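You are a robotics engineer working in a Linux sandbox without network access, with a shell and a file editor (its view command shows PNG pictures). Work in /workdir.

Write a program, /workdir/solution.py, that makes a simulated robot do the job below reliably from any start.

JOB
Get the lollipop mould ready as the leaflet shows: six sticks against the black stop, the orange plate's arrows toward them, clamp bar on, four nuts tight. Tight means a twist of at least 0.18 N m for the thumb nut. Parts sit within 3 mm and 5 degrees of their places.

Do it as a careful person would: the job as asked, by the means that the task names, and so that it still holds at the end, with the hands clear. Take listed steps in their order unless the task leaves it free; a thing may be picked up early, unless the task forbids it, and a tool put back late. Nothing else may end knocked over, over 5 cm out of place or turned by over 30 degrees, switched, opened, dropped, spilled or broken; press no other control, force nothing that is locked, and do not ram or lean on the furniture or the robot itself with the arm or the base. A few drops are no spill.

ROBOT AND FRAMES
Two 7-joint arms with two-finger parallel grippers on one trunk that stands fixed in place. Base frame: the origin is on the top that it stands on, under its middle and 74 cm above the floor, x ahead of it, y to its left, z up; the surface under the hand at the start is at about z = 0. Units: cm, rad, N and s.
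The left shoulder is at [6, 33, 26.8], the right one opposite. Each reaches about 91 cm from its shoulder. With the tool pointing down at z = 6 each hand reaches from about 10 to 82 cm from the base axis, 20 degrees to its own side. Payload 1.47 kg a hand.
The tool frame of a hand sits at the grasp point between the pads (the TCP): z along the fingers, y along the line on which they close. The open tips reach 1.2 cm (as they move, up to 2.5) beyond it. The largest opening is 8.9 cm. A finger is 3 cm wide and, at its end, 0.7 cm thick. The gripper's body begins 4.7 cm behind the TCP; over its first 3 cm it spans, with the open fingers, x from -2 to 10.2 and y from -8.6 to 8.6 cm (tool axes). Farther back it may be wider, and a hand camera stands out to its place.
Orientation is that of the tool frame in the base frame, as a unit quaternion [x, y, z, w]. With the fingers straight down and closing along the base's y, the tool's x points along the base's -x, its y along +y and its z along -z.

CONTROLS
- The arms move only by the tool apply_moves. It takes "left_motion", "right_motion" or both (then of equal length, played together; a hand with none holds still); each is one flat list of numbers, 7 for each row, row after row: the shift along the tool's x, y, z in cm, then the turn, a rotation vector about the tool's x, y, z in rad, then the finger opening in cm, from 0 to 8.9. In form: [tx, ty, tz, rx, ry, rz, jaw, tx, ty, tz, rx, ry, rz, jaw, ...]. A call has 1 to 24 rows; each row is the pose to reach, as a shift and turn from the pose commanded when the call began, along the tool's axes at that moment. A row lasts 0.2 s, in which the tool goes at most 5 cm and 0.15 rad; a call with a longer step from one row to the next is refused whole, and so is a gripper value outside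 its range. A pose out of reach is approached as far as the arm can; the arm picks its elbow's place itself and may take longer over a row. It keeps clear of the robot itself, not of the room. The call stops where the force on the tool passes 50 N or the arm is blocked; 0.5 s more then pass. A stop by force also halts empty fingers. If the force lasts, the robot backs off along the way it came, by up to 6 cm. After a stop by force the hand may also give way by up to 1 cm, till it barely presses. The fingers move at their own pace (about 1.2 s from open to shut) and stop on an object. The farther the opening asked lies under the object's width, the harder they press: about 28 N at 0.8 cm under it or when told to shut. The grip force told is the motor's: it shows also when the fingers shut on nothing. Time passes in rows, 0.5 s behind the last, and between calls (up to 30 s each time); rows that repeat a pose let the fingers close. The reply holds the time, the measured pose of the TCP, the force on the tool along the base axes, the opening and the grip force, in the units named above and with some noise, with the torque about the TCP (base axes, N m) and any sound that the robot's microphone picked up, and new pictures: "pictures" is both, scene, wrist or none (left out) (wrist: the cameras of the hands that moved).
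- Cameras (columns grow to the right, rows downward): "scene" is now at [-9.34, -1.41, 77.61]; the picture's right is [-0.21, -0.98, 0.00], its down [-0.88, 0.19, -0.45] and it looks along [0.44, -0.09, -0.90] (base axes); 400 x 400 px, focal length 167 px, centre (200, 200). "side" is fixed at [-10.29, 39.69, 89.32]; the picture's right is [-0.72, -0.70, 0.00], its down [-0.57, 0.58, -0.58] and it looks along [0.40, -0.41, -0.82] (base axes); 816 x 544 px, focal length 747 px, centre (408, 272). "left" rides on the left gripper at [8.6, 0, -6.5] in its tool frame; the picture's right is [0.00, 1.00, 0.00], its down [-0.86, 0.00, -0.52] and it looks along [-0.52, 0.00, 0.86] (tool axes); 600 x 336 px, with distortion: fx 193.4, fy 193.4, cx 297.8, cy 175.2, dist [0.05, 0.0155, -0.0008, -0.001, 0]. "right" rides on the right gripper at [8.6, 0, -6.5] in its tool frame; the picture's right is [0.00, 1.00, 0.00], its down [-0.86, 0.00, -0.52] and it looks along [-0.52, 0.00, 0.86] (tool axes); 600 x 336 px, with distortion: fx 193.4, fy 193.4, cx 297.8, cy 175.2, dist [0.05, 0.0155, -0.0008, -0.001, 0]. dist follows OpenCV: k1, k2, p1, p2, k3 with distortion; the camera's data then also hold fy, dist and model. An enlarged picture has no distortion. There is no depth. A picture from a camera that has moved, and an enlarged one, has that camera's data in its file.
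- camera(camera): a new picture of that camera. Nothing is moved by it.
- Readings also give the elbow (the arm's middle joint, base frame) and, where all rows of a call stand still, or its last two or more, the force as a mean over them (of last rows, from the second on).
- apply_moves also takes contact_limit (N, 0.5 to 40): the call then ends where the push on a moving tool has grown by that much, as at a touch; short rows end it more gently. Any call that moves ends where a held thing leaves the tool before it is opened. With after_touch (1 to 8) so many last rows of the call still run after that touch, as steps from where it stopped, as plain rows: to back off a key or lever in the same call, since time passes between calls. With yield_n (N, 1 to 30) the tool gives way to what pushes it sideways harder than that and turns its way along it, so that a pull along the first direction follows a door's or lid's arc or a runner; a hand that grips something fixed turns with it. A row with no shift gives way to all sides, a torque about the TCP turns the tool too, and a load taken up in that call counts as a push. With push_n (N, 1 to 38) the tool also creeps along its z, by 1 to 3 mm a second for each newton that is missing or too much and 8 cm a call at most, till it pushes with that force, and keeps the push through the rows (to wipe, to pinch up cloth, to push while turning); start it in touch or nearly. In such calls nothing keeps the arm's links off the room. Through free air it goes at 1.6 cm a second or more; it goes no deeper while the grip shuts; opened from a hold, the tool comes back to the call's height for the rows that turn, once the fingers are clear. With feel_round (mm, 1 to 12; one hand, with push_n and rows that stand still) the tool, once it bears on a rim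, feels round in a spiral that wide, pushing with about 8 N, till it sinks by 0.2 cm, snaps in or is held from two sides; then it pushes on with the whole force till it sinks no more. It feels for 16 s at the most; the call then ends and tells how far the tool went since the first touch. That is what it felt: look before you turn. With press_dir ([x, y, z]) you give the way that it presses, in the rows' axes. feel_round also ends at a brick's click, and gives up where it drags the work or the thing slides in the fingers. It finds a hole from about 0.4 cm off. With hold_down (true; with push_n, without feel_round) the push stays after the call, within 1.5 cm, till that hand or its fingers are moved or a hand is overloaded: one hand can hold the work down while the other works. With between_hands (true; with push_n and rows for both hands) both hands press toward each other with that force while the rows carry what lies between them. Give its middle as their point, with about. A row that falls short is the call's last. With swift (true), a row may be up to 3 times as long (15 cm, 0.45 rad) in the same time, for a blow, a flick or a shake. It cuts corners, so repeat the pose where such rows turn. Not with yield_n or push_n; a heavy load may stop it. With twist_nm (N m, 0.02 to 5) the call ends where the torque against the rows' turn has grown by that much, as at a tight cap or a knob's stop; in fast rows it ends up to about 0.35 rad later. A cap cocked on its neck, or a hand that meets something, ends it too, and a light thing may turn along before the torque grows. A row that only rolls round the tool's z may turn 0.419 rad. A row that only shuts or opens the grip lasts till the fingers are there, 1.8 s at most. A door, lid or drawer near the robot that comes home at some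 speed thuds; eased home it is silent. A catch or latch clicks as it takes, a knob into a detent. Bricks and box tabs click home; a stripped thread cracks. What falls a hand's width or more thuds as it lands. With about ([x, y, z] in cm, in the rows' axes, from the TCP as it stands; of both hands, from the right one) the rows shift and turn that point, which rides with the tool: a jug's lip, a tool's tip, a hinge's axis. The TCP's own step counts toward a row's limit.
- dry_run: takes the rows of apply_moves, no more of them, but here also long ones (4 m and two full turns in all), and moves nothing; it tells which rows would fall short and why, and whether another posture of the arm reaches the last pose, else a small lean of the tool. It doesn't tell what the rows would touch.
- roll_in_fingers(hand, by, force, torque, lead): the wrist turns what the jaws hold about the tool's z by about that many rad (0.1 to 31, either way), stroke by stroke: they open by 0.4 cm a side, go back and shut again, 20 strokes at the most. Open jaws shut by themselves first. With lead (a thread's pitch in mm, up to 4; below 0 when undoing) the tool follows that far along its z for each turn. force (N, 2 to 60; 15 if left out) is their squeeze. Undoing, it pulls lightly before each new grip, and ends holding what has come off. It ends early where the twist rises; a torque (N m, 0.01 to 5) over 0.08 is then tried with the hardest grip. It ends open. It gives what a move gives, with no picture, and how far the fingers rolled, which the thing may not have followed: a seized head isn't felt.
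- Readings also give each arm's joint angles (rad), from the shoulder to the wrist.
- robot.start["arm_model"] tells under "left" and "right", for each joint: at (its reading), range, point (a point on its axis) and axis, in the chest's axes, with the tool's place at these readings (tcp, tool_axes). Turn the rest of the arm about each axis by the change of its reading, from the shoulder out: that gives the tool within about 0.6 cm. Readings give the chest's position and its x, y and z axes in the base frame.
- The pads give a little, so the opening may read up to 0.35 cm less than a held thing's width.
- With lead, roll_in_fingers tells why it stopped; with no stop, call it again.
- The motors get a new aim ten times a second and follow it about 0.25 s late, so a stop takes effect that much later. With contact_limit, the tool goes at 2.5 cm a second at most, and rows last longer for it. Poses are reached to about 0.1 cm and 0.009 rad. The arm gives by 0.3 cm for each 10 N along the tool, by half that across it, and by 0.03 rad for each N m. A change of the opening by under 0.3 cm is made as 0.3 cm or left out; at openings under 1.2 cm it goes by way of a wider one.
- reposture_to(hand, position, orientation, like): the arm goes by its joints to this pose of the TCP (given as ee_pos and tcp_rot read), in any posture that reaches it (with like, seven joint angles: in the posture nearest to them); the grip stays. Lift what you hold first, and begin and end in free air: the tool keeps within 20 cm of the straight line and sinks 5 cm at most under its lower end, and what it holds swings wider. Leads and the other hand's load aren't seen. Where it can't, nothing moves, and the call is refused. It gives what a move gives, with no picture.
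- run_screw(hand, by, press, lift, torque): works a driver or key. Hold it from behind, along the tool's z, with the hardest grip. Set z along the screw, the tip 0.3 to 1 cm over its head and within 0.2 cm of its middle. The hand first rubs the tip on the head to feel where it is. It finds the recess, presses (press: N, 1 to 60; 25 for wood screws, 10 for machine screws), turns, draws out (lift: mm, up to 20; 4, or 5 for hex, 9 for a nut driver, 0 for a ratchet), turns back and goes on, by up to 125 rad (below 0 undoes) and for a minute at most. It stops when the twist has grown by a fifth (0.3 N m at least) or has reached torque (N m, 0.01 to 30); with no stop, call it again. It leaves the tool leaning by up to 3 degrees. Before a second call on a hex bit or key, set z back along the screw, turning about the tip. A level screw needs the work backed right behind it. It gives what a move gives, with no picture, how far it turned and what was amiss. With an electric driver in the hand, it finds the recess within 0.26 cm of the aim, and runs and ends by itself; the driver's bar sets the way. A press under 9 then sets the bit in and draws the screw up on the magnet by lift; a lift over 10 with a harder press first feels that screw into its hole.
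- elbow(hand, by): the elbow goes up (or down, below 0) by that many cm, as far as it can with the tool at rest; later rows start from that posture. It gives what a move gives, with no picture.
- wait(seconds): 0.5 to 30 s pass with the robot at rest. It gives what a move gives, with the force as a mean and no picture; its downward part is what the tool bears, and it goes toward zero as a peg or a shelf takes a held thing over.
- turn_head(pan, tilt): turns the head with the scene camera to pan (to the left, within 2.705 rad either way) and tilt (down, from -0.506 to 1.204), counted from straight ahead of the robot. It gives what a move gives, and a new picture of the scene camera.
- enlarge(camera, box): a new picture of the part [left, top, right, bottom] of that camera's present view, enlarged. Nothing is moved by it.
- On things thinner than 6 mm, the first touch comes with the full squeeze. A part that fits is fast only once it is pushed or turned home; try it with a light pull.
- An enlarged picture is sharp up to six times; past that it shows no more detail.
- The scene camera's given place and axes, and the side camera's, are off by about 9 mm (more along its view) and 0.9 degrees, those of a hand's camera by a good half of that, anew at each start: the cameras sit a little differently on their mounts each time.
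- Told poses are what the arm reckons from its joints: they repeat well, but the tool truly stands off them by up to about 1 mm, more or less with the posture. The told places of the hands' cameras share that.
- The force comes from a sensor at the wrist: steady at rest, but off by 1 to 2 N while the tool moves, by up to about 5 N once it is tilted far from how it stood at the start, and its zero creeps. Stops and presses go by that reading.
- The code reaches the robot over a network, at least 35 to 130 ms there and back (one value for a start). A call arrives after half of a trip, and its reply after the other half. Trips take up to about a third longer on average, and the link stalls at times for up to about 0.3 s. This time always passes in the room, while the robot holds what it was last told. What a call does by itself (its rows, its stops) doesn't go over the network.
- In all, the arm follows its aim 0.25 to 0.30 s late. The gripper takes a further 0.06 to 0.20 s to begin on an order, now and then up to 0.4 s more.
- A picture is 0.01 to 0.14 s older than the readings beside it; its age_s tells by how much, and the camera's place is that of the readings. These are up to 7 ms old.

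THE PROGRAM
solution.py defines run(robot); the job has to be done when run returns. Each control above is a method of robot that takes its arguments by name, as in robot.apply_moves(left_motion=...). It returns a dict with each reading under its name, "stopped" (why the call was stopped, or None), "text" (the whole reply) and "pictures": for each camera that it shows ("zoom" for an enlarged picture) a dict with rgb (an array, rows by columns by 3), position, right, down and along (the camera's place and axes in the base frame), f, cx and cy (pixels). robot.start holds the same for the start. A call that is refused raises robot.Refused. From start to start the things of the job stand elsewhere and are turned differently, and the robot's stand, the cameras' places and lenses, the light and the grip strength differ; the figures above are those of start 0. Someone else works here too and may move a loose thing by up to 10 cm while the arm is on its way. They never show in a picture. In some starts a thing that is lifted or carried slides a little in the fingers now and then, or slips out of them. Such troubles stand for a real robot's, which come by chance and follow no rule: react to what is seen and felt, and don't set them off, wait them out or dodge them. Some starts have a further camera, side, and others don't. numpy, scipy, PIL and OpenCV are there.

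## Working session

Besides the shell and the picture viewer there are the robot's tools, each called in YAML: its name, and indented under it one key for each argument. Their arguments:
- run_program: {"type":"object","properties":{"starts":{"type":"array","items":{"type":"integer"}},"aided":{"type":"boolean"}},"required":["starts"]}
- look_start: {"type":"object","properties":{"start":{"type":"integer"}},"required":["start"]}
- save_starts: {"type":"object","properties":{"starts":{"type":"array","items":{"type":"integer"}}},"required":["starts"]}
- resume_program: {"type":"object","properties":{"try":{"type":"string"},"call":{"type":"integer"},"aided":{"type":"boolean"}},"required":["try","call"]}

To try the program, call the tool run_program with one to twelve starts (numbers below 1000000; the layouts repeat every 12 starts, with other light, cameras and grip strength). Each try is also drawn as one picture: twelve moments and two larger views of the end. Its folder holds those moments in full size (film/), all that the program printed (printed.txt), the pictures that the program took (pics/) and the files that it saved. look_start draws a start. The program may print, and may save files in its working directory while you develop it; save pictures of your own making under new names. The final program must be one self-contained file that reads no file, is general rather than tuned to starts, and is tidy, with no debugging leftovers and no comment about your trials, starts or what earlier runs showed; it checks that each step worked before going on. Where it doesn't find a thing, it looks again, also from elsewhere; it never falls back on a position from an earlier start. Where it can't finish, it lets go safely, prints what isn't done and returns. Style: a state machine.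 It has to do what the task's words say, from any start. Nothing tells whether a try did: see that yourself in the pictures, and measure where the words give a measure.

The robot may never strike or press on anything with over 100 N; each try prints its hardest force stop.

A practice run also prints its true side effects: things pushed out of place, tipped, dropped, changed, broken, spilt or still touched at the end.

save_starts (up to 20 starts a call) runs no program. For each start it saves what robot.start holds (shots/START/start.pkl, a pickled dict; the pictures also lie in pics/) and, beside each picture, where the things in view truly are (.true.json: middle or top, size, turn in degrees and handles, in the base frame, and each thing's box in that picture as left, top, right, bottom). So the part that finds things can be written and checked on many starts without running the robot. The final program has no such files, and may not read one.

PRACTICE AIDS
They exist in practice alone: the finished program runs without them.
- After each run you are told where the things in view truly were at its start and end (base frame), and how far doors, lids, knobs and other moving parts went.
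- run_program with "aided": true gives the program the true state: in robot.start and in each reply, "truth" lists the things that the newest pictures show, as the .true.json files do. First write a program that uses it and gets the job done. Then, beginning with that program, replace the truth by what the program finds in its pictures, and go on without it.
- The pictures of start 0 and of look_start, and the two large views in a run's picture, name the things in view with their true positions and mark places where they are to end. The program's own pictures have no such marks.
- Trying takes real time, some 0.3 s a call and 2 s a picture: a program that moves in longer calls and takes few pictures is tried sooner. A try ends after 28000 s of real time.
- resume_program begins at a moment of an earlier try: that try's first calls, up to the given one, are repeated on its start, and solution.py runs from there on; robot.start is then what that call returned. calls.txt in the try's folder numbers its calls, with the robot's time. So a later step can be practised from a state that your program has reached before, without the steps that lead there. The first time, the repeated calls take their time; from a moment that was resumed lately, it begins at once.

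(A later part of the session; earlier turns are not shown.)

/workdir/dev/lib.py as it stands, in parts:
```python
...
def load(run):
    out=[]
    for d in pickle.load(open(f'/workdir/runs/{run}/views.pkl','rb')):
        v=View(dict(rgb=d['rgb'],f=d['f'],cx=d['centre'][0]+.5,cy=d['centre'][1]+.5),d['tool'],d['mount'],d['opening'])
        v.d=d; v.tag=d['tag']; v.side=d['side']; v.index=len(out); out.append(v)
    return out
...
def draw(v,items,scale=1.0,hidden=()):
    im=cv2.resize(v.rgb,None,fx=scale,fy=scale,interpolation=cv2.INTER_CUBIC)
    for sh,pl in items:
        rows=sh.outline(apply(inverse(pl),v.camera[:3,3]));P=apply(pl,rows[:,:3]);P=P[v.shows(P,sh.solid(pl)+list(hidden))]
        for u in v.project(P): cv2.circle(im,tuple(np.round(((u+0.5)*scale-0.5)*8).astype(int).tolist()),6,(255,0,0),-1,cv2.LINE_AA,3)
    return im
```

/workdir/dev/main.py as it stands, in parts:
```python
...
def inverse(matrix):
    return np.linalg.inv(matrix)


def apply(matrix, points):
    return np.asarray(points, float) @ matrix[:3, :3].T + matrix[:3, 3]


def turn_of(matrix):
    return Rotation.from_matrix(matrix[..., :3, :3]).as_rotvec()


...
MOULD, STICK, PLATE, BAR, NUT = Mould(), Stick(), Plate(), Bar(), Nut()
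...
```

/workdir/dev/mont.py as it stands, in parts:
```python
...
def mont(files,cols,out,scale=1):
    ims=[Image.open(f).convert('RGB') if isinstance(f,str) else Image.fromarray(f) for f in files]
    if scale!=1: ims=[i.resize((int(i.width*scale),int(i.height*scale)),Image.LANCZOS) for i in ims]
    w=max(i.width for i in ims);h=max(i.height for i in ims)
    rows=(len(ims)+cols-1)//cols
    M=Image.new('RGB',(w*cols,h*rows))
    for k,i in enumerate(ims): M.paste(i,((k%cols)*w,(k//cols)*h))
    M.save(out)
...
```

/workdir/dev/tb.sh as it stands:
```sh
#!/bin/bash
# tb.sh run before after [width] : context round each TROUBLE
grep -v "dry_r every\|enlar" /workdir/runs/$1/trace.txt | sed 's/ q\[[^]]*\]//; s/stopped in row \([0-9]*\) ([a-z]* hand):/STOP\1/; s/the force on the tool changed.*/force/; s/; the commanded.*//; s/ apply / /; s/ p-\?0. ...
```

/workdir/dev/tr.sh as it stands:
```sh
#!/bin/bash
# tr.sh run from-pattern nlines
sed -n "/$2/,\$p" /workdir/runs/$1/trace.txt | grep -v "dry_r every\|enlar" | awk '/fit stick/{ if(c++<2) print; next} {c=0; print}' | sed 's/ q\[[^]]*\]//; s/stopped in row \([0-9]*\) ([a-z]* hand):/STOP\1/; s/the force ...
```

```bash
cd /workdir && dev/tr.sh 023_start58 'clamp bar:find' 130 150
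```

```text
== clamp bar:find t=463 call=352
== clamp bar:survey t=463 call=352
353 464.8 R1 [29.36,12.48,12.0] y77.4 l0.30 w8.88 g0.1 F[-0.4,-0.4,1.1] T[0.12,-0.06,0.04] 
354 468.9 repos R0 [36.96,-22.74,24.82] y-165.9 l-0.01 w8.88 g0.0 F[-0.3,-0.6,0.6] T[0.08,-0.04,0.04] 
355 472.9 repos R0 [30.02,-42.04,27.0] y-28.5 l0.40 w8.88 g0.0 F[-0.2,-0.7,0.6] T[0.09,-0.04,-0.01] 
359 475.3 R2 [23.97,-36.01,26.98] y-28.6 l0.40 w8.88 g0.1 F[-0.1,-0.7,0.4] T[0.08,-0.02,-0.01] 
362 479.6 repos R0 [24.02,3.93,27.11] y-0.1 l0.40 w8.88 g0.1 F[0.0,-0.9,0.7] T[0.14,-0.04,-0.03] 
366 482.3 R2 [18.03,10.09,26.96] y0.1 l0.40 w8.88 g0.0 F[-0.3,-1.0,0.8] T[0.14,-0.08,-0.02] 
   # found ['[14.12, -18.75, 1.54] y-0.5']
== clamp bar:approach t=483 call=368
369 486.8 R1 [18.01,10.09,26.84] y0.1 l0.40 w4.96 g0.1 F[-0.1,-0.9,0.7] T[0.12,-0.05,-0.02] 
370 492.8 repos R0 [14.1,-18.41,11.99] y89.7 l0.50 w4.96 g0.0 F[-0.7,-0.6,0.9] T[0.14,-0.08,0.07] 
374 495.2 R2 [19.13,-18.42,12.02] y89.4 l0.50 w4.96 g0.1 F[-0.5,-0.4,0.8] T[0.11,-0.06,0.05] 
   # fit clamp bar [82, 83] sup 0.78 [14.05, -18.82, 1.39] y-0.4 d [-0.7, -0.7, -1.6, 0.0, 0.0, 0.7]
   # true ([0.05, -0.08, 0.06], -91.0)
== clamp bar:pick t=496 call=376
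377 497.8 R3 [14.04,-18.51,8.59] y89.3 l0.51 w2.96 g0.0 F[-0.5,-0.8,1.1] T[0.18,-0.05,0.06] 
378 501.7 R16 [14.1,-18.48,4.06] y89.4 l0.50 w2.96 g0.1 F[-0.4,-0.8,0.9] T[0.17,-0.05,0.07] 
379 502.9 R1 [14.09,-18.49,4.06] y89.4 l0.50 w1.8 g21.8 F[-0.2,-0.9,1.1] T[0.16,-0.05,0.06] 
380 504.4 R4 [14.1,-18.48,5.48] y89.2 l0.50 w1.8 g22.0 F[-0.6,-0.8,-0.7] T[0.29,-0.06,0.04] 
381 505.2 R1 [14.09,-18.44,8.63] y89.6 l0.50 w1.84 g22.2 F[1.2,0.1,-0.9] T[0.19,-0.1,0.2] 
== clamp bar:measure_grip t=505 call=381
   # fit clamp bar [84] sup 0.96 [14.13, -18.99, 5.57] y1.6 p0.263 r0.008 d [0.3, -1.9, -3.8, 269.6, -0.0, 30.7]
   # TROUBLE measure_grip it has moved in the fingers
   # TROUBLE pick it has moved in the fingers
== clamp bar:recover t=506 call=383
== clamp bar:put_back t=506 call=383
384 510.7 R17 [14.1,-18.5,4.08] y89.3 l0.50 w1.8 g21.7 F[-0.2,-0.2,1.5] T[0.07,-0.06,0.07] STOP17 force
385 512.0 R1 [14.09,-18.51,4.07] y89.3 l0.50 w2.36 g0.0 F[-0.3,-0.7,0.9] T[0.17,-0.03,0.05] 
== clamp bar:recover t=512 call=385
386 513.0 R2 [14.09,-18.51,11.96] y89.4 l0.50 w2.36 g0.2 F[-0.7,-0.6,0.8] T[0.14,-0.08,0.07] 
== clamp bar:find t=513 call=386
== clamp bar:survey t=513 call=386
387 514.9 R1 [14.08,-18.5,11.95] y89.3 l0.50 w8.88 g0.1 F[-0.8,-0.6,0.7] T[0.14,-0.09,0.07] 
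388 520.8 repos R0 [22.06,14.33,20.3] y-12.4 l0.40 w8.88 g0.0 F[-0.3,-1.1,0.5] T[0.15,-0.07,-0.05] 
391 523.1 R2 [23.13,19.18,20.34] y-12.5 l0.40 w8.88 g0.1 F[-0.1,-1.1,0.7] T[0.16,-0.04,-0.03] 
394 526.9 repos R0 [30.02,-42.02,26.97] y-28.8 l0.40 w8.88 g0.0 F[-0.1,-1.4,0.5] T[0.18,-0.02,-0.06] 
398 529.4 R2 [23.94,-36.05,26.98] y-28.8 l0.40 w8.88 g0.1 F[-0.1,-1.0,0.5] T[0.14,-0.03,-0.02] 
401 533.0 repos R0 [23.99,4.05,26.99] y-0.0 l0.40 w8.88 g0.0 F[-0.4,-0.9,0.6] T[0.14,-0.08,-0.03] 
405 535.5 R2 [17.95,9.98,27.02] y0.0 l0.40 w8.88 g0.2 F[-0.2,-1.0,0.5] T[0.14,-0.04,-0.03] 
   # found ['[14.16, -18.69, 1.49] y-0.5']
== clamp bar:approach t=537 call=407
408 538.9 R1 [17.99,9.95,27.04] y-0.0 l0.40 w4.96 g0.0 F[-0.2,-1.1,0.7] T[0.15,-0.05,-0.03] 
409 544.9 repos R0 [14.17,-18.36,11.98] y89.7 l0.50 w4.96 g0.0 F[-0.7,-0.7,0.8] T[0.16,-0.09,0.06] 
413 547.4 R2 [19.23,-18.33,12.0] y89.7 l0.50 w4.96 g0.1 F[-0.4,-0.7,0.8] T[0.15,-0.04,0.04] 
   # fit clamp bar [91, 92] sup 0.76 [14.09, -18.81, 1.39] y-0.4 d [-0.7, -1.3, -1.0, 0.0, -0.0, 1.4]
   # true ([0.01, -0.09, 0.06], -91.0)
== clamp bar:pick t=548 call=415
416 549.9 R3 [14.03,-18.48,8.61] y89.3 l0.50 w2.96 g0.0 F[-0.8,-0.8,0.9] T[0.18,-0.09,0.08] 
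417 553.8 R16 [14.08,-18.44,4.06] y89.3 l0.50 w2.96 g0.1 F[-0.3,-0.7,1.1] T[0.19,-0.04,0.05] 
418 555.2 R1 [14.09,-18.44,4.06] y89.3 l0.50 w1.8 g21.6 F[-0.5,-1.0,0.9] T[0.19,-0.07,0.07] 
419 556.7 R4 [14.09,-18.41,5.52] y89.3 l0.50 w1.8 g21.4 F[-0.7,-0.9,-1.0] T[0.27,-0.07,0.04] 
420 557.5 R1 [14.13,-18.46,8.63] y89.6 l0.50 w1.84 g22.3 F[1.6,-1.4,-1.3] T[0.27,-0.16,0.3] 
== clamp bar:measure_grip t=558 call=420
   # fit clamp bar [93] sup 0.96 [14.15, -18.95, 5.61] y1.6 p0.258 r0.008 d [0.2, -1.2, -3.5, 264.3, -0.0, 30.9]
   # TROUBLE measure_grip it has moved in the fingers
   # TROUBLE pick it has moved in the fingers
== clamp bar:recover t=559 call=422
== clamp bar:put_back t=559 call=422
423 563.1 R17 [14.13,-18.45,4.05] y89.2 l0.50 w1.8 g21.7 F[-0.3,-0.5,1.2] T[0.06,-0.07,0.07] STOP17 force
424 564.4 R1 [14.13,-18.46,4.04] y89.2 l0.50 w2.36 g0.0 F[-0.6,-0.9,0.5] T[0.17,-0.06,0.06] 
== clamp bar:recover t=564 call=424
425 565.4 R2 [14.09,-18.42,11.95] y89.4 l0.50 w2.36 g0.0 F[-0.2,-0.6,0.6] T[0.13,-0.02,0.04] 
== clamp bar:find t=565 call=425
== clamp bar:survey t=565 call=425
426 567.3 R1 [14.1,-18.43,11.94] y89.2 l0.50 w8.88 g0.1 F[-0.6,-0.9,0.9] T[0.19,-0.07,0.06] 
427 573.2 repos R0 [22.02,14.32,20.33] y-12.6 l0.40 w8.88 g0.0 F[-0.6,-1.1,0.4] T[0.15,-0.09,-0.04] 
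430 575.5 R2 [23.06,19.2,20.36] y-12.6 l0.40 w8.88 g0.1 F[-0.3,-1.2,0.5] T[0.16,-0.05,-0.05] 
433 579.1 repos R0 [29.92,-42.0,26.96] y-28.7 l0.40 w8.88 g0.0 F[-0.2,-1.2,0.5] T[0.15,-0.04,-0.04] 
437 581.5 R2 [24.02,-36.02,27.05] y-28.6 l0.40 w8.88 g0.1 F[-0.1,-1.0,0.3] T[0.15,-0.03,-0.03] 
440 585.1 repos R0 [23.98,4.13,27.01] y0.1 l0.40 w8.88 g0.0 F[-0.3,-1.2,0.4] T[0.18,-0.05,-0.02] 
444 587.5 R2 [18.02,9.93,27.01] y0.1 l0.40 w8.88 g0.1 F[-0.4,-1.3,0.6] T[0.19,-0.06,-0.05] 
   # found ['[14.24, -18.69, 1.43] y-0.6']
== clamp bar:approach t=589 call=446
447 591.2 R1 [18.02,9.91,27.0] y0.1 l0.40 w4.96 g0.0 F[-0.3,-1.2,0.6] T[0.17,-0.06,-0.05] 
448 597.2 repos R0 [14.27,-18.34,12.02] y89.4 l0.50 w4.96 g0.1 F[-0.5,-0.7,0.7] T[0.15,-0.05,0.06] 
452 599.6 R2 [19.22,-18.39,12.03] y89.4 l0.50 w4.96 g0.0 F[-0.8,-0.8,1.0] T[0.18,-0.09,0.08] 
   # fit clamp bar [100, 101] sup 0.74 [14.14, -18.78, 1.49] y-0.6 d [-0.9, -0.9, 0.5, 0.0, -0.0, 1.0]
   # true ([-0.04, -0.02, -0.04], -91.0)
== clamp bar:pick t=601 call=454
455 602.1 R3 [14.1,-18.46,8.59] y89.5 l0.50 w2.96 g0.1 F[-0.7,-0.9,0.8] T[0.19,-0.08,0.09] 
456 605.8 R15 [14.11,-18.46,4.06] y89.3 l0.50 w2.96 g0.0 F[-0.6,-0.8,0.9] T[0.18,-0.06,0.07] 
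457 607.3 R1 [14.12,-18.46,4.06] y89.4 l0.50 w1.8 g21.7 F[-0.3,-1.4,0.9] T[0.22,-0.06,0.07] 
458 608.7 R4 [14.12,-18.41,5.56] y89.5 l0.50 w1.8 g21.7 F[-0.7,-1.0,-1.0] T[0.34,-0.09,0.09] 
459 609.6 R1 [14.16,-18.42,8.56] y89.9 l0.50 w1.84 g22.7 F[0.6,-1.1,-1.1] T[0.29,-0.16,0.24] 
== clamp bar:measure_grip t=610 call=459
   # fit clamp bar [102] sup 0.95 [14.19, -18.84, 5.53] y1.3 p0.254 r0.004 d [0.2, -0.9, -4.8, 256.9, -0.0, 26.1]
   # TROUBLE measure_grip it has moved in the fingers
   # TROUBLE pick it has moved in the fingers
== clamp bar:recover t=611 call=461
== clamp bar:put_back t=611 call=461
462 615.0 R17 [14.13,-18.44,4.06] y89.4 l0.51 w1.8 g21.7 F[-0.1,-0.8,1.3] T[0.1,-0.05,0.08] STOP17 force
463 616.3 R1 [14.12,-18.44,4.06] y89.4 l0.51 w2.36 g0.0 F[-0.6,-0.9,0.8] T[0.18,-0.06,0.07] 
== clamp bar:recover t=616 call=463
464 617.3 R2 [14.12,-18.55,11.99] y89.2 l0.50 w2.36 g0.0 F[-0.7,-0.9,0.6] T[0.16,-0.07,0.08] 
== clamp bar:find t=617 call=464
465 619.9 repos R0 [38.43,-29.59,24.81] y129.4 l-0.01 w2.36 g0.2 F[-0.9,-1.1,0.5] T[0.16,-0.12,0.04] 
466 623.3 repos R0 [37.94,-65.2,16.1] y162.7 l0.06 w2.36 g0.1 F[-0.5,-1.0,0.8] T[0.15,-0.07,0.04] 
== clamp bar:survey t=623 call=466
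467 625.1 L1 [38.02,65.19,16.13] y-162.8 l0.06 w8.88 g0.1 F[-0.1,0.1,0.3] T[-0.02,0.01,0.01] 
468 628.6 repos L0 [38.61,31.3,24.88] y86.6 l-0.00 w8.88 g0.1 F[0.0,0.3,0.3] T[-0.05,0.0,0.01] 
469 630.6 repos L0 [21.24,14.06,20.14] y-12.7 l0.40 w8.88 g0.1 F[0.4,-0.3,0.0] T[0.04,0.06,0.0] 
472 632.9 L2 [22.31,18.99,20.15] y-12.5 l0.40 w8.88 g0.0 F[0.5,-0.1,0.0] T[0.02,0.06,0.02] 
475 636.8 repos L0 [30.07,41.9,26.98] y28.7 l0.40 w8.88 g0.1 F[0.1,-0.1,-0.1] T[-0.01,0.03,0.01] 
479 640.1 L2 [23.97,36.09,26.98] y28.7 l0.40 w8.88 g0.0 F[0.3,-0.1,-0.1] T[0.0,0.05,0.0] 
482 644.4 repos L0 [24.02,-3.89,27.0] y0.0 l0.40 w8.88 g0.1 F[0.5,0.0,0.0] T[0.0,0.07,0.02] 
486 647.0 L2 [17.97,-10.04,27.01] y-0.0 l0.40 w8.88 g0.2 F[0.4,0.2,-0.1] T[-0.04,0.05,0.03] 
489 652.2 repos L0 [32.01,23.96,26.98] y86.1 l0.40 w8.88 g0.1 F[-0.2,0.1,-0.2] T[-0.03,-0.03,0.02] 
493 654.6 L2 [26.0,18.04,27.01] y85.7 l0.40 w8.88 g0.0 F[-0.1,0.2,-0.4] T[-0.03,-0.01,0.01] 
496 662.2 repos L0 [30.02,-4.05,27.02] y-80.0 l0.40 w8.88 g0.0 F[0.5,0.1,0.9] T[-0.07,0.05,0.04] 
500 664.6 L2 [23.99,-9.93,26.99] y-80.3 l0.40 w8.88 g0.1 F[0.8,0.1,0.7] T[-0.08,0.11,0.05] 
503 670.2 repos L0 [37.95,26.19,24.79] y174.5 l-0.01 w8.88 g0.1 F[0.2,0.0,0.3] T[-0.01,0.03,0.01] 
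504 674.0 repos L0 [31.99,50.0,27.02] y80.3 l0.40 w8.88 g0.1 F[0.0,0.0,-0.3] T[-0.02,0.01,0.0] 
508 676.4 L2 [25.99,43.91,26.96] y80.4 l0.40 w8.88 g0.1 F[-0.2,0.0,-0.4] T[-0.03,0.0,0.01] 
511 680.4 repos L0 [30.03,13.91,27.02] y17.3 l0.40 w8.88 g0.1 F[0.4,0.0,0.0] T[-0.01,0.06,0.02] 
515 682.9 L2 [23.92,8.04,27.02] y17.2 l0.40 w8.88 g0.0 F[0.5,-0.1,0.0] T[0.01,0.07,0.0] 
   # found ['[14.14, -18.8, 1.34] y-0.3']
518 686.6 repos L0 [38.61,30.49,24.8] y98.2 l0.01 w8.88 g0.1 F[0.0,-0.3,0.5] T[0.03,0.0,0.0] 
519 690.0 repos L0 [38.03,65.12,16.15] y-162.7 l0.06 w8.88 g0.0 F[-0.3,0.5,0.4] T[-0.07,-0.02,0.0] 
== clamp bar:approach t=690 call=519
520 691.3 R1 [37.97,-65.17,16.18] y162.7 l0.06 w4.96 g0.1 F[-0.6,-0.9,0.5] T[0.14,-0.07,0.04] 
521 694.7 repos R0 [38.43,-29.52,24.83] y130.1 l-0.00 w4.96 g0.0 F[-0.5,-0.8,0.4] T[0.12,-0.05,0.03] 
522 697.2 repos R0 [14.17,-18.46,11.98] y89.6 l0.50 w4.96 g0.1 F[-0.5,-0.8,1.1] T[0.19,-0.04,0.07] 
526 699.7 R2 [19.15,-18.5,11.99] y89.5 l0.50 w4.96 g0.0 F[-0.7,-0.8,0.9] T[0.17,-0.07,0.09] 
   # fit clamp bar [117, 118] sup 0.80 [14.12, -18.83, 1.35] y-0.2 d [-0.2, -0.3, 0.0, 0.0, -0.0, 1.9]
   # true ([-0.03, 0.03, 0.1], -90.0)
== clamp bar:pick t=701 call=528
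529 702.2 R3 [14.07,-18.5,8.65] y89.9 l0.50 w2.96 g0.1 F[-0.8,-0.8,0.9] T[0.19,-0.08,0.08] 
530 706.1 R16 [14.11,-18.42,4.02] y89.9 l0.50 w2.96 g0.1 F[-0.6,-0.7,1.1] T[0.18,-0.04,0.07] 
531 707.3 R1 [14.11,-18.42,4.01] y89.9 l0.50 w1.8 g23.8 F[-0.4,-1.2,1.3] T[0.19,-0.03,0.07] 
```

```bash
cd /workdir && cat dev/mont.py | head -30; python3 - <<'EOF'
import pickle,cv2,numpy as np
V=pickle.load(open('runs/023_start58/views.pkl','rb'))
ims=[cv2.resize(V[i]['rgb'],(700,392)) for i in (80,82,83,84)]
cv2.imwrite('/tmp/m.png',cv2.cvtColor(np.vstack([np.hstack(ims[:2]),np.hstack(ims[2:])]),cv2.COLOR_RGB2BGR))
EOF
ls runs/023_start58/film shots/10/pics
```

```text
import sys
from PIL import Image
import numpy as np
def mont(files,cols,out,scale=1):
    ims=[Image.open(f).convert('RGB') if isinstance(f,str) else Image.fromarray(f) for f in files]
    if scale!=1: ims=[i.resize((int(i.width*scale),int(i.height*scale)),Image.LANCZOS) for i in ims]
    w=max(i.width for i in ims);h=max(i.height for i in ims)
    rows=(len(ims)+cols-1)//cols
    M=Image.new('RGB',(w*cols,h*rows))
    for k,i in enumerate(ims): M.paste(i,((k%cols)*w,(k//cols)*h))
    M.save(out)
if __name__=='__main__':
    mont(sys.argv[3:],int(sys.argv[2]),sys.argv[1])
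runs/023_start58/film:
00_0s.png
01_50s.png
02_102s.png
03_162s.png
04_252s.png
05_400s.png
06_554s.png
07_725s.png
08_897s.png
09_1107s.png
10_1366s.png
11_1651s.png

shots/10/pics:
000_left.json
000_left.png
000_left.true.json
000_right.json
000_right.png
000_right.true.json
000_scene.json
000_scene.png
000_scene.true.json
000_side.json
000_side.png
000_side.true.json
```

View /tmp/m.png

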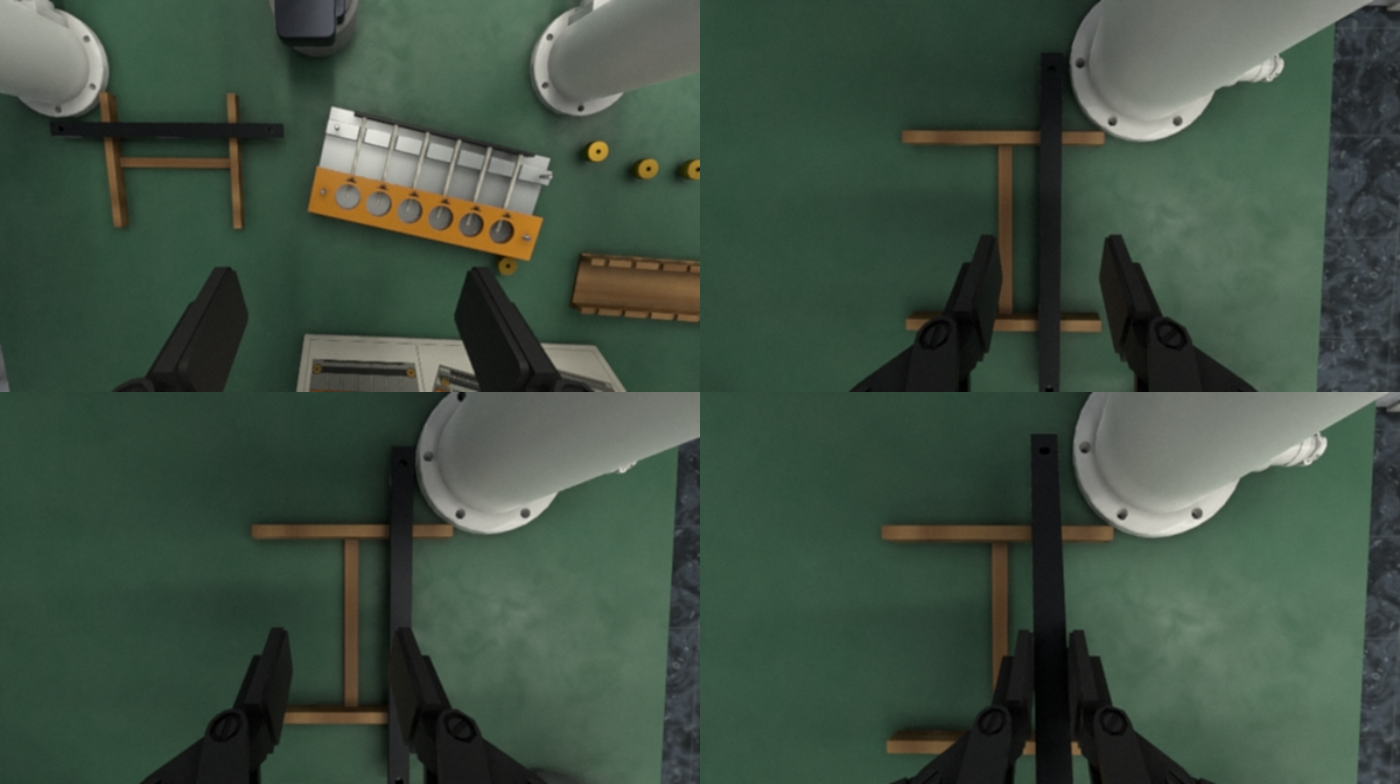

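```bash
cd /workdir && dev/tb.sh 023_start58 12 0 190 "TROUBLE lower"; echo; dev/tb.sh 023_start58 7 3 250 "TROUBLE.*\(come up\|get down\)" | grep -v "^==\|# true"
```

```text
== clamp bar:track_mould t=813 call=611
   # fit assembly [138] sup 0.91 [20.66, 14.35, -0.0] y-12.9 p0.001 r0.000 d [-0.4, 0.0, 0.1, 1.2, -0.4, -4.5]
   # grip [-1.07, -0.01, 2.97] true ([-1.04, 0.0, 2.55], 77.0)
== clamp bar:lower t=813 call=612
613 814.4 R3 [16.52,13.48,7.16] y-102.9 l0.94 w1.8 g22.2 F[-0.4,-1.1,-0.3] 
614 816.4 R13 [16.52,13.49,6.28] y-102.9 l0.94 w1.8 g21.8 F[-0.4,-1.9,1.7] STOP7 force
615 820.1 R15 [16.45,13.53,6.28] y-102.9 l0.94 w1.8 g21.8 F[0.0,-1.9,4.1] 
616 823.7 R15 [16.36,13.5,6.26] y-102.9 l0.94 w1.8 g21.8 F[-1.3,-1.3,4.5] 
617 827.4 R15 [16.36,13.55,6.26] y-102.7 l0.94 w1.8 g21.4 F[-1.7,-1.0,4.7] 
618 831.0 R15 [16.38,13.51,6.25] y-102.7 l0.94 w1.8 g21.8 F[-1.2,-0.6,3.7] 
619 834.7 R15 [16.38,13.67,6.25] y-102.7 l0.95 w1.8 g22.1 F[-0.3,1.4,4.1] 
620 838.3 R15 [16.57,13.74,6.09] y-102.9 l0.94 w1.8 g21.5 F[0.9,3.1,2.7] 
   # TROUBLE lower it came to rest 12 mm too high

   # fit nut [148, 149] sup 0.98 [31.62, 25.38, -0.14] y90.0 p0.028 r0.010 d [-0.5, 0.9, -0.7, 27.8, -9.9, 0.0]
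664 892.6 L3 [31.72,25.38,8.62] y180.0 l-0.03 w3.84 g0.1 F[0.0,-0.1,0.5] 
665 897.2 L20 [31.72,25.38,2.78] y179.9 l-0.03 w3.84 g0.0 F[0.0,0.2,0.5] 
666 898.7 L1 [31.77,25.66,2.8] y179.8 l-0.03 w2.6 g24.3 F[1.8,10.1,2.6] 
667 900.0 L4 [31.75,25.55,3.11] y179.9 l-0.03 w2.6 g23.7 F[1.3,2.3,-0.8] STOP3 force
   # TROUBLE pick it does not come up with the fingers
668 901.0 L1 [31.67,25.32,3.09] y-179.7 l-0.03 w3.4 g0.1 F[0.2,0.1,0.5] 
669 902.3 L3 [31.62,25.36,12.05] y-179.5 l-0.03 w3.4 g0.0 F[-0.1,0.1,0.5] 
--
685 920.3 repos L0 [29.95,42.01,27.05] y28.7 l0.40 w8.84 g0.0 F[0.3,0.0,0.1] 
689 922.8 L2 [24.02,35.95,26.98] y28.7 l0.39 w8.84 g0.0 F[0.0,-0.1,0.2] 
   # found ['[18.93, 42.54, -0.58] y-90.0', '[16.73, 35.7, -0.43] y-90.0 p-0.000 r-0.000', '[19.03, 49.03, -0.68] y-90.0 p0.000 r-0.000', '[31.59, 25.25, 0.08] y-90.0 p-0.000 r-0.000']
692 927.3 L1 [24.07,35.98,26.98] y28.7 l0.40 w3.8 g0.2 F[0.4,0.0,0.0] 
693 931.2 repos L0 [17.12,35.61,12.0] y165.3 l-0.50 w3.8 g0.0 F[0.6,0.0,0.6] 
694 931.2 dry_r left hand would fall short: row 2, 3, 4, 5, 6, 7, 8, 9, 10 (row 2: the arm would meet the robot's body; short by 0.5 cm and 0.0 rad; another posture of the arm reaches the last pose)
   # TROUBLE approach the left hand cannot get down to it
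--
   # fit nut [178, 179] sup 0.79 [31.72, 25.16, -0.03] y-90.0 d [1.5, 1.8, -2.8, 0.0, -0.0, -0.0]
882 1239.9 L3 [31.55,25.18,8.6] y-0.1 l-0.30 w3.76 g0.0 F[-0.2,0.0,0.8] 
883 1244.3 L19 [31.5,25.18,3.15] y0.3 l-0.30 w3.76 g0.1 F[0.0,-0.1,0.6] 
884 1245.8 L1 [31.53,25.52,3.14] y0.4 l-0.30 w2.6 g26.8 F[-1.1,8.9,3.1] 
885 1247.0 L4 [31.59,25.41,3.37] y0.4 l-0.30 w2.6 g26.2 F[-0.6,3.7,1.2] STOP3 force
   # TROUBLE pick it does not come up with the fingers
886 1248.2 L1 [31.52,25.18,3.34] y0.5 l-0.30 w3.4 g0.0 F[-0.1,0.0,0.7] 
887 1249.5 L3 [31.45,25.16,12.03] y0.3 l-0.30 w3.4 g0.2 F[-0.2,0.1,0.6] 
--
   # fit nut [194, 195] sup 0.93 [31.72, 25.35, -0.08] y105.0 p0.025 r-0.001 d [-1.2, -1.2, 0.4, -54.4, 14.9, -0.0]
997 1419.2 L3 [31.36,25.39,8.63] y-165.0 l0.47 w3.76 g0.1 F[-0.5,0.1,1.1] 
998 1423.7 L19 [31.37,25.38,3.22] y-165.1 l0.47 w3.8 g0.5 F[0.1,1.8,2.7] 
999 1425.2 L1 [31.36,25.73,3.22] y-165.2 l0.47 w2.52 g23.8 F[-0.6,12.0,6.3] 
1000 1426.3 L4 [31.33,25.58,3.45] y-165.1 l0.47 w2.52 g23.4 F[-1.0,5.4,2.8] STOP3 force
   # TROUBLE pick it does not come up with the fingers
1001 1428.0 L1 [31.34,25.59,3.44] y-165.1 l0.47 w3.44 g0.0 F[-0.3,0.2,1.3] 
1002 1430.1 L3 [31.26,25.26,11.94] y-165.1 l0.47 w3.44 g0.0 F[-0.4,0.1,1.0] 
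--
   # fit nut [202, 203] sup 0.89 [32.08, 25.75, -0.05] y-60.0 d [0.5, 0.5, -0.0, 0.0, -0.0, -0.0]
1033 1463.5 L3 [31.89,25.65,8.6] y30.0 l-0.30 w3.76 g0.1 F[-0.3,0.0,1.0] 
1034 1468.0 L19 [31.9,25.61,3.2] y30.0 l-0.30 w3.76 g0.0 F[-0.2,0.2,0.9] 
1035 1469.4 L1 [31.88,25.91,3.19] y29.9 l-0.31 w2.56 g25.6 F[-1.1,9.5,4.1] 
1036 1470.7 L4 [31.87,25.86,3.42] y29.9 l-0.31 w2.56 g25.0 F[-0.4,4.0,2.3] STOP3 force
   # TROUBLE pick it does not come up with the fingers
1037 1472.7 L1 [31.87,25.88,3.4] y29.8 l-0.31 w3.35 g0.1 F[-0.2,0.1,0.9] 
1038 1473.9 L3 [31.84,25.6,12.04] y29.8 l-0.31 w3.35 g0.1 F[-0.2,0.1,1.0] 
```

```bash
cd /workdir && cat dev/lib.py; dev/tb.sh 023_start49 0 12 160 "TROUBLE insp" | grep "fit\|true"; dev/tb.sh 023_start51 14 12 160 "TROUBLE.*slipped" | grep -v "^=="; dev/tb.sh 023_start56 0 75 160 "TROUBLE" | grep "fit\|true\|found\|=="
```

```text
import sys,pickle,glob,time,os
sys.path[:0]=['/workdir/dev']
exec(''.join(open(f).read() for f in sorted(glob.glob('/workdir/src/[a-z]_*.py'))))
from mont import mont
np.set_printoptions(precision=3,suppress=True,linewidth=200)
def load(run):
    out=[]
    for d in pickle.load(open(f'/workdir/runs/{run}/views.pkl','rb')):
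        v=View(dict(rgb=d['rgb'],f=d['f'],cx=d['centre'][0]+.5,cy=d['centre'][1]+.5),d['tool'],d['mount'],d['opening'])
        v.d=d; v.tag=d['tag']; v.side=d['side']; v.index=len(out); out.append(v)
    return out
def tpose(t,z=0): return flat(t['centre'][:2]+[z],np.radians(t['yaw']+90))
def draw(v,items,scale=1.0,hidden=()):
    im=cv2.resize(v.rgb,None,fx=scale,fy=scale,interpolation=cv2.INTER_CUBIC)
    for sh,pl in items:
        rows=sh.outline(apply(inverse(pl),v.camera[:3,3]));P=apply(pl,rows[:,:3]);P=P[v.shows(P,sh.solid(pl)+list(hidden))]
        for u in v.project(P): cv2.circle(im,tuple(np.round(((u+0.5)*scale-0.5)*8).astype(int).tolist()),6,(255,0,0),-1,cv2.LINE_AA,3)
    return im
   # fit stick [44, 45] sup 0.78 [18.86, 6.52, 1.88] y-99.5 p0.060 r0.000 d [0.4, 0.4, -3.1, -51.6, 0.0, -10.1]
   # true ([0.03, 0.56, 0.08], -100.0)
189 236.9 repos L0 [31.81,10.45,11.96] y172.2 l0.00 w2.01 g0.1 F[0.2,0.1,0.1] 
193 239.2 L2 [31.13,5.44,11.96] y172.1 l0.00 w2.01 g0.1 F[0.3,0.2,0.5] 
   # fit stick [38, 39] sup 0.95 [31.8, 10.31, 1.88] y81.8 d [-0.7, 0.3, -1.6, -0.0, 0.0, -2.0]
   # true ([-0.01, -0.0, 0.02], -98.0)
196 242.1 L3 [31.83,10.33,8.62] y171.6 l-0.00 w2.01 g0.0 F[0.4,-0.1,0.2] 
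197 245.9 L16 [31.81,10.31,3.92] y171.6 l-0.00 w2.01 g0.1 F[0.4,-0.1,0.5] 
198 247.1 L1 [31.81,10.32,3.91] y171.6 l-0.00 w0.48 g25.3 F[0.4,-0.1,0.4] 
199 248.6 L4 [31.8,10.33,5.43] y171.6 l-0.00 w0.48 g24.9 F[0.4,-0.1,0.0] 
200 249.4 L1 [31.81,10.21,8.65] y171.6 l-0.00 w0.48 g25.6 F[0.8,-0.2,0.2] 
202 251.3 L6 [15.05,-3.22,8.63] y-168.5 l0.00 w0.0 g0.8 F[0.8,-0.1,0.2] 
   # fit stick [40] sup 0.59 [15.81, -3.23, 6.59] y101.5 p-0.001 r0.006 d [-1.7, -6.9, -0.0, 0.0, 0.0, 1.0]
   # TROUBLE measure_grip it slipped out of the fingers
   # TROUBLE carry it slipped out of the fingers
205 253.9 L1 [15.11,-3.21,8.62] y-168.5 l0.00 w1.41 g0.0 F[0.7,0.0,0.5] 
206 254.8 L1 [15.1,-3.25,12.04] y-168.6 l0.00 w1.41 g0.2 F[0.4,-0.2,0.6] 
207 256.8 L1 [15.1,-3.23,12.0] y-168.6 l0.00 w8.88 g0.0 F[0.5,-0.3,0.4] 
209 259.9 L12 [16.86,-6.1,16.24] y101.4 l0.20 w8.88 g0.2 F[0.4,0.1,-0.1] 
210 262.9 L12 [18.78,-8.76,20.46] y11.2 l0.40 w8.88 g0.1 F[0.3,0.1,-0.1] 
213 265.1 L2 [17.79,-3.94,20.51] y11.3 l0.40 w8.88 g0.0 F[0.6,-0.4,0.4] 
   # found ['[13.97, -3.4, 2.06] y-79.3']
216 272.0 L1 [17.78,-3.98,20.49] y11.3 l0.40 w2.04 g0.0 F[0.7,-0.1,0.3] 
== stick 1:recover t=62 call=48
== stick 1:find t=64 call=50
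== stick 1:survey t=64 call=50
   # found ['[34.36, 14.24, 1.95] y-84.9', '[34.04, 17.87, 1.89] y-84.9 p0.000 r-0.000', '[33.71, 21.42, 1.78] y-85.1 p0.000 r-0.000', '[33.31, 24.91, 2.02] y-8
== stick 1:approach t=73 call=57
   # fit stick [12, 13] sup 0.92 [33.44, 24.9, 2.08] y95.1 p-0.017 r0.000 d [-0.1, -1.2, 0.6, -16.8, -0.0, -0.3]
   # true ([-0.0, 0.04, -0.18], -85.0)
== stick 1:pick t=86 call=65
== stick 1:carry t=96 call=70
== stick 1:measure_grip t=99 call=72
   # fit stick [14] sup 0.86 [22.72, -15.68, 6.46] y79.6 p0.004 r-0.002 d [-0.1, -0.7, 0.0, 0.0, 0.0, -1.3]
   # part in tool [0.08, 0.01, 2.02] y90.1 true ([0.06, 0.03, 2.08], -100.0)
== stick 1:track_mould t=100 call=74
   # fit mould [15] sup 0.91 [25.33, -5.98, 0.04] y-10.2 p0.000 r-0.001 d [-0.4, -0.2, -0.0, 0.2, 0.9, -0.0]
   # grip [0.08, 0.01, 2.02] true ([0.06, 0.03, 2.08], -100.0)
== stick 1:lay t=100 call=75
== stick 1:inspect t=112 call=83
== stick 1:check_place t=112 call=83
   # fit stick [16, 17] sup 0.81 [22.7, -15.67, 1.98] y79.6 d [0.0, -0.2, -0.2, 0.0, -0.0, -4.1]
   # true ([-0.03, -0.02, 0.0], -100.0)
== stick 1:next_step t=116 call=88
== stick 2:find t=116 call=88
== stick 2:approach t=116 call=88
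   # fit stick [18, 19] sup 0.97 [33.08, 28.5, 1.97] y95.2 d [0.4, -0.9, -0.8, -0.0, 0.0, 0.3]
   # true ([-0.0, -0.02, -0.07], -85.0)
== stick 2:pick t=123 call=96
== stick 2:carry t=132 call=101
== stick 2:measure_grip t=136 call=103
   # fit stick [20] sup 0.92 [23.38, -11.73, 6.59] y79.8 p0.002 r-0.000 d [0.0, 0.1, 0.0, 0.0, -0.0, -0.2]
   # part in tool [-0.05, -0.0, 2.03] y90.0 true ([-0.01, 0.06, 2.02], -100.0)
== stick 2:track_mould t=137 call=105
   # fit assembly [21] sup 0.87 [25.33, -5.97, 0.04] y-10.2 p0.001 r-0.002 d [-0.1, 0.1, -0.1, 1.5, 1.7, 0.5]
   # grip [-0.05, -0.0, 2.03] true ([-0.01, 0.06, 2.02], -100.0)
== stick 2:lay t=137 call=106
== stick 2:inspect t=145 call=112
== stick 2:check_place t=145 call=112
```

```bash
cd /workdir/dev && cat > x6.py <<'EOF'
from lib import *
V=load('023_start49'); vs=[V[42],V[43]]
for f in V[42].d['fits'][:3]: print(f['support'],(inverse(f['guess'])@f['place'])[:3,3],turn_of(inverse(f['guess'])@f['place']))
b=V[42].d['best'][0]
ims=[draw(v,[(STICK,p)],1.0) for p in (V[42].d['fits'][0]['place'],b['place']) for v in vs]
print(ims[0].shape)
mont(ims,2,'/tmp/m.png',0.9)
EOF
python3 x6.py
```

```text
0.682595069289508 [ 0.031  0.014 -0.026] [-0.     0.     0.004]
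0.7422031353242454 [-0.003 -0.624 -0.869] [ 0.112 -0.     0.021]
0.6030456980190062 [ 0.    -0.002 -0.012] [-0.007  0.    -0.003]
(332, 600, 3)
```

View /tmp/m.png

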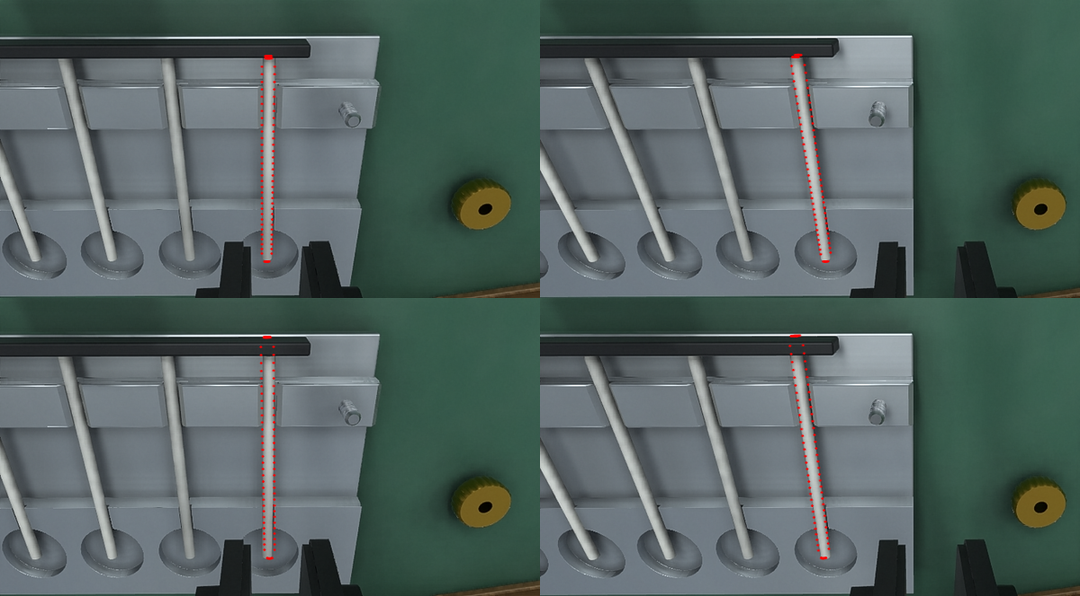

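```bash
cd /workdir/dev && cat > x6.py <<'EOF'
from lib import *
KEY={'stick':('lollipop stick',0),'orange plate':('top plate',0.5),'clamp bar':('clamp bar',0.35),'nut':('thumb nut',0.75)}
rows=[]
for r in sorted(glob.glob('../runs/01[467]_*')+glob.glob('../runs/02[23]_*')):
    try: V=pickle.load(open(r+'/views.pkl','rb'))
    except Exception: continue
    for i,d in enumerate(V):
        if not d['truth'] or not d['fits'] or not d['tag'].endswith(('check_place','approach')): continue
        F=[f for f in d['fits'] if f['views'][0]==i]
        if len(F)<2 or F[0]['name'] not in KEY: continue
        key,mid=KEY[F[0]['name']]
        T=[t for t in (V[i+1]['truth'] or []) if key in t['name']]
        if not T: continue
        e=[min(np.linalg.norm(apply(f['place'],(0,0,mid))-t['centre']) for t in T) for f in F[:2]]
        g=F[1]['support']-F[0]['support']
        if g>0.02: rows.append((F[0]['name'],round(g,3),round(F[0]['support'],2),np.round(e,2).tolist(),r[8:],i,d['tag'].split(':')[1][:3]))
for x in sorted(rows):
    if x[1]<0.2 and (abs(x[3][0]-x[3][1])>0.08): print(*x)
print(len(rows))
EOF
python3 x6.py
```

```text
clamp bar 0.034 0.84 [0.14, 0.24] 022_start29 73 che
clamp bar 0.052 0.73 [0.29, 0.13] 016_start34 81 che
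clamp bar 0.059 0.63 [1.05, 1.2] 017_start34 79 che
clamp bar 0.071 0.73 [0.3, 0.16] 016_start34 75 che
clamp bar 0.13 0.65 [1.32, 1.02] 016_start34 69 che
clamp bar 0.13 0.73 [0.29, 0.2] 017_start34 81 app
clamp bar 0.138 0.75 [0.35, 0.16] 016_start34 71 app
nut 0.059 0.66 [0.05, 0.16] 022_start29 86 che
stick 0.02 0.78 [0.12, 0.01] 016_start34 23 che
stick 0.033 0.76 [0.22, 0.13] 016_start28 17 app
stick 0.06 0.68 [0.04, 0.66] 023_start49 42 che
stick 0.103 0.67 [0.08, 0.25] 017_start27 15 che
stick 0.107 0.68 [0.45, 0.19] 016_start24 48 app
142
```

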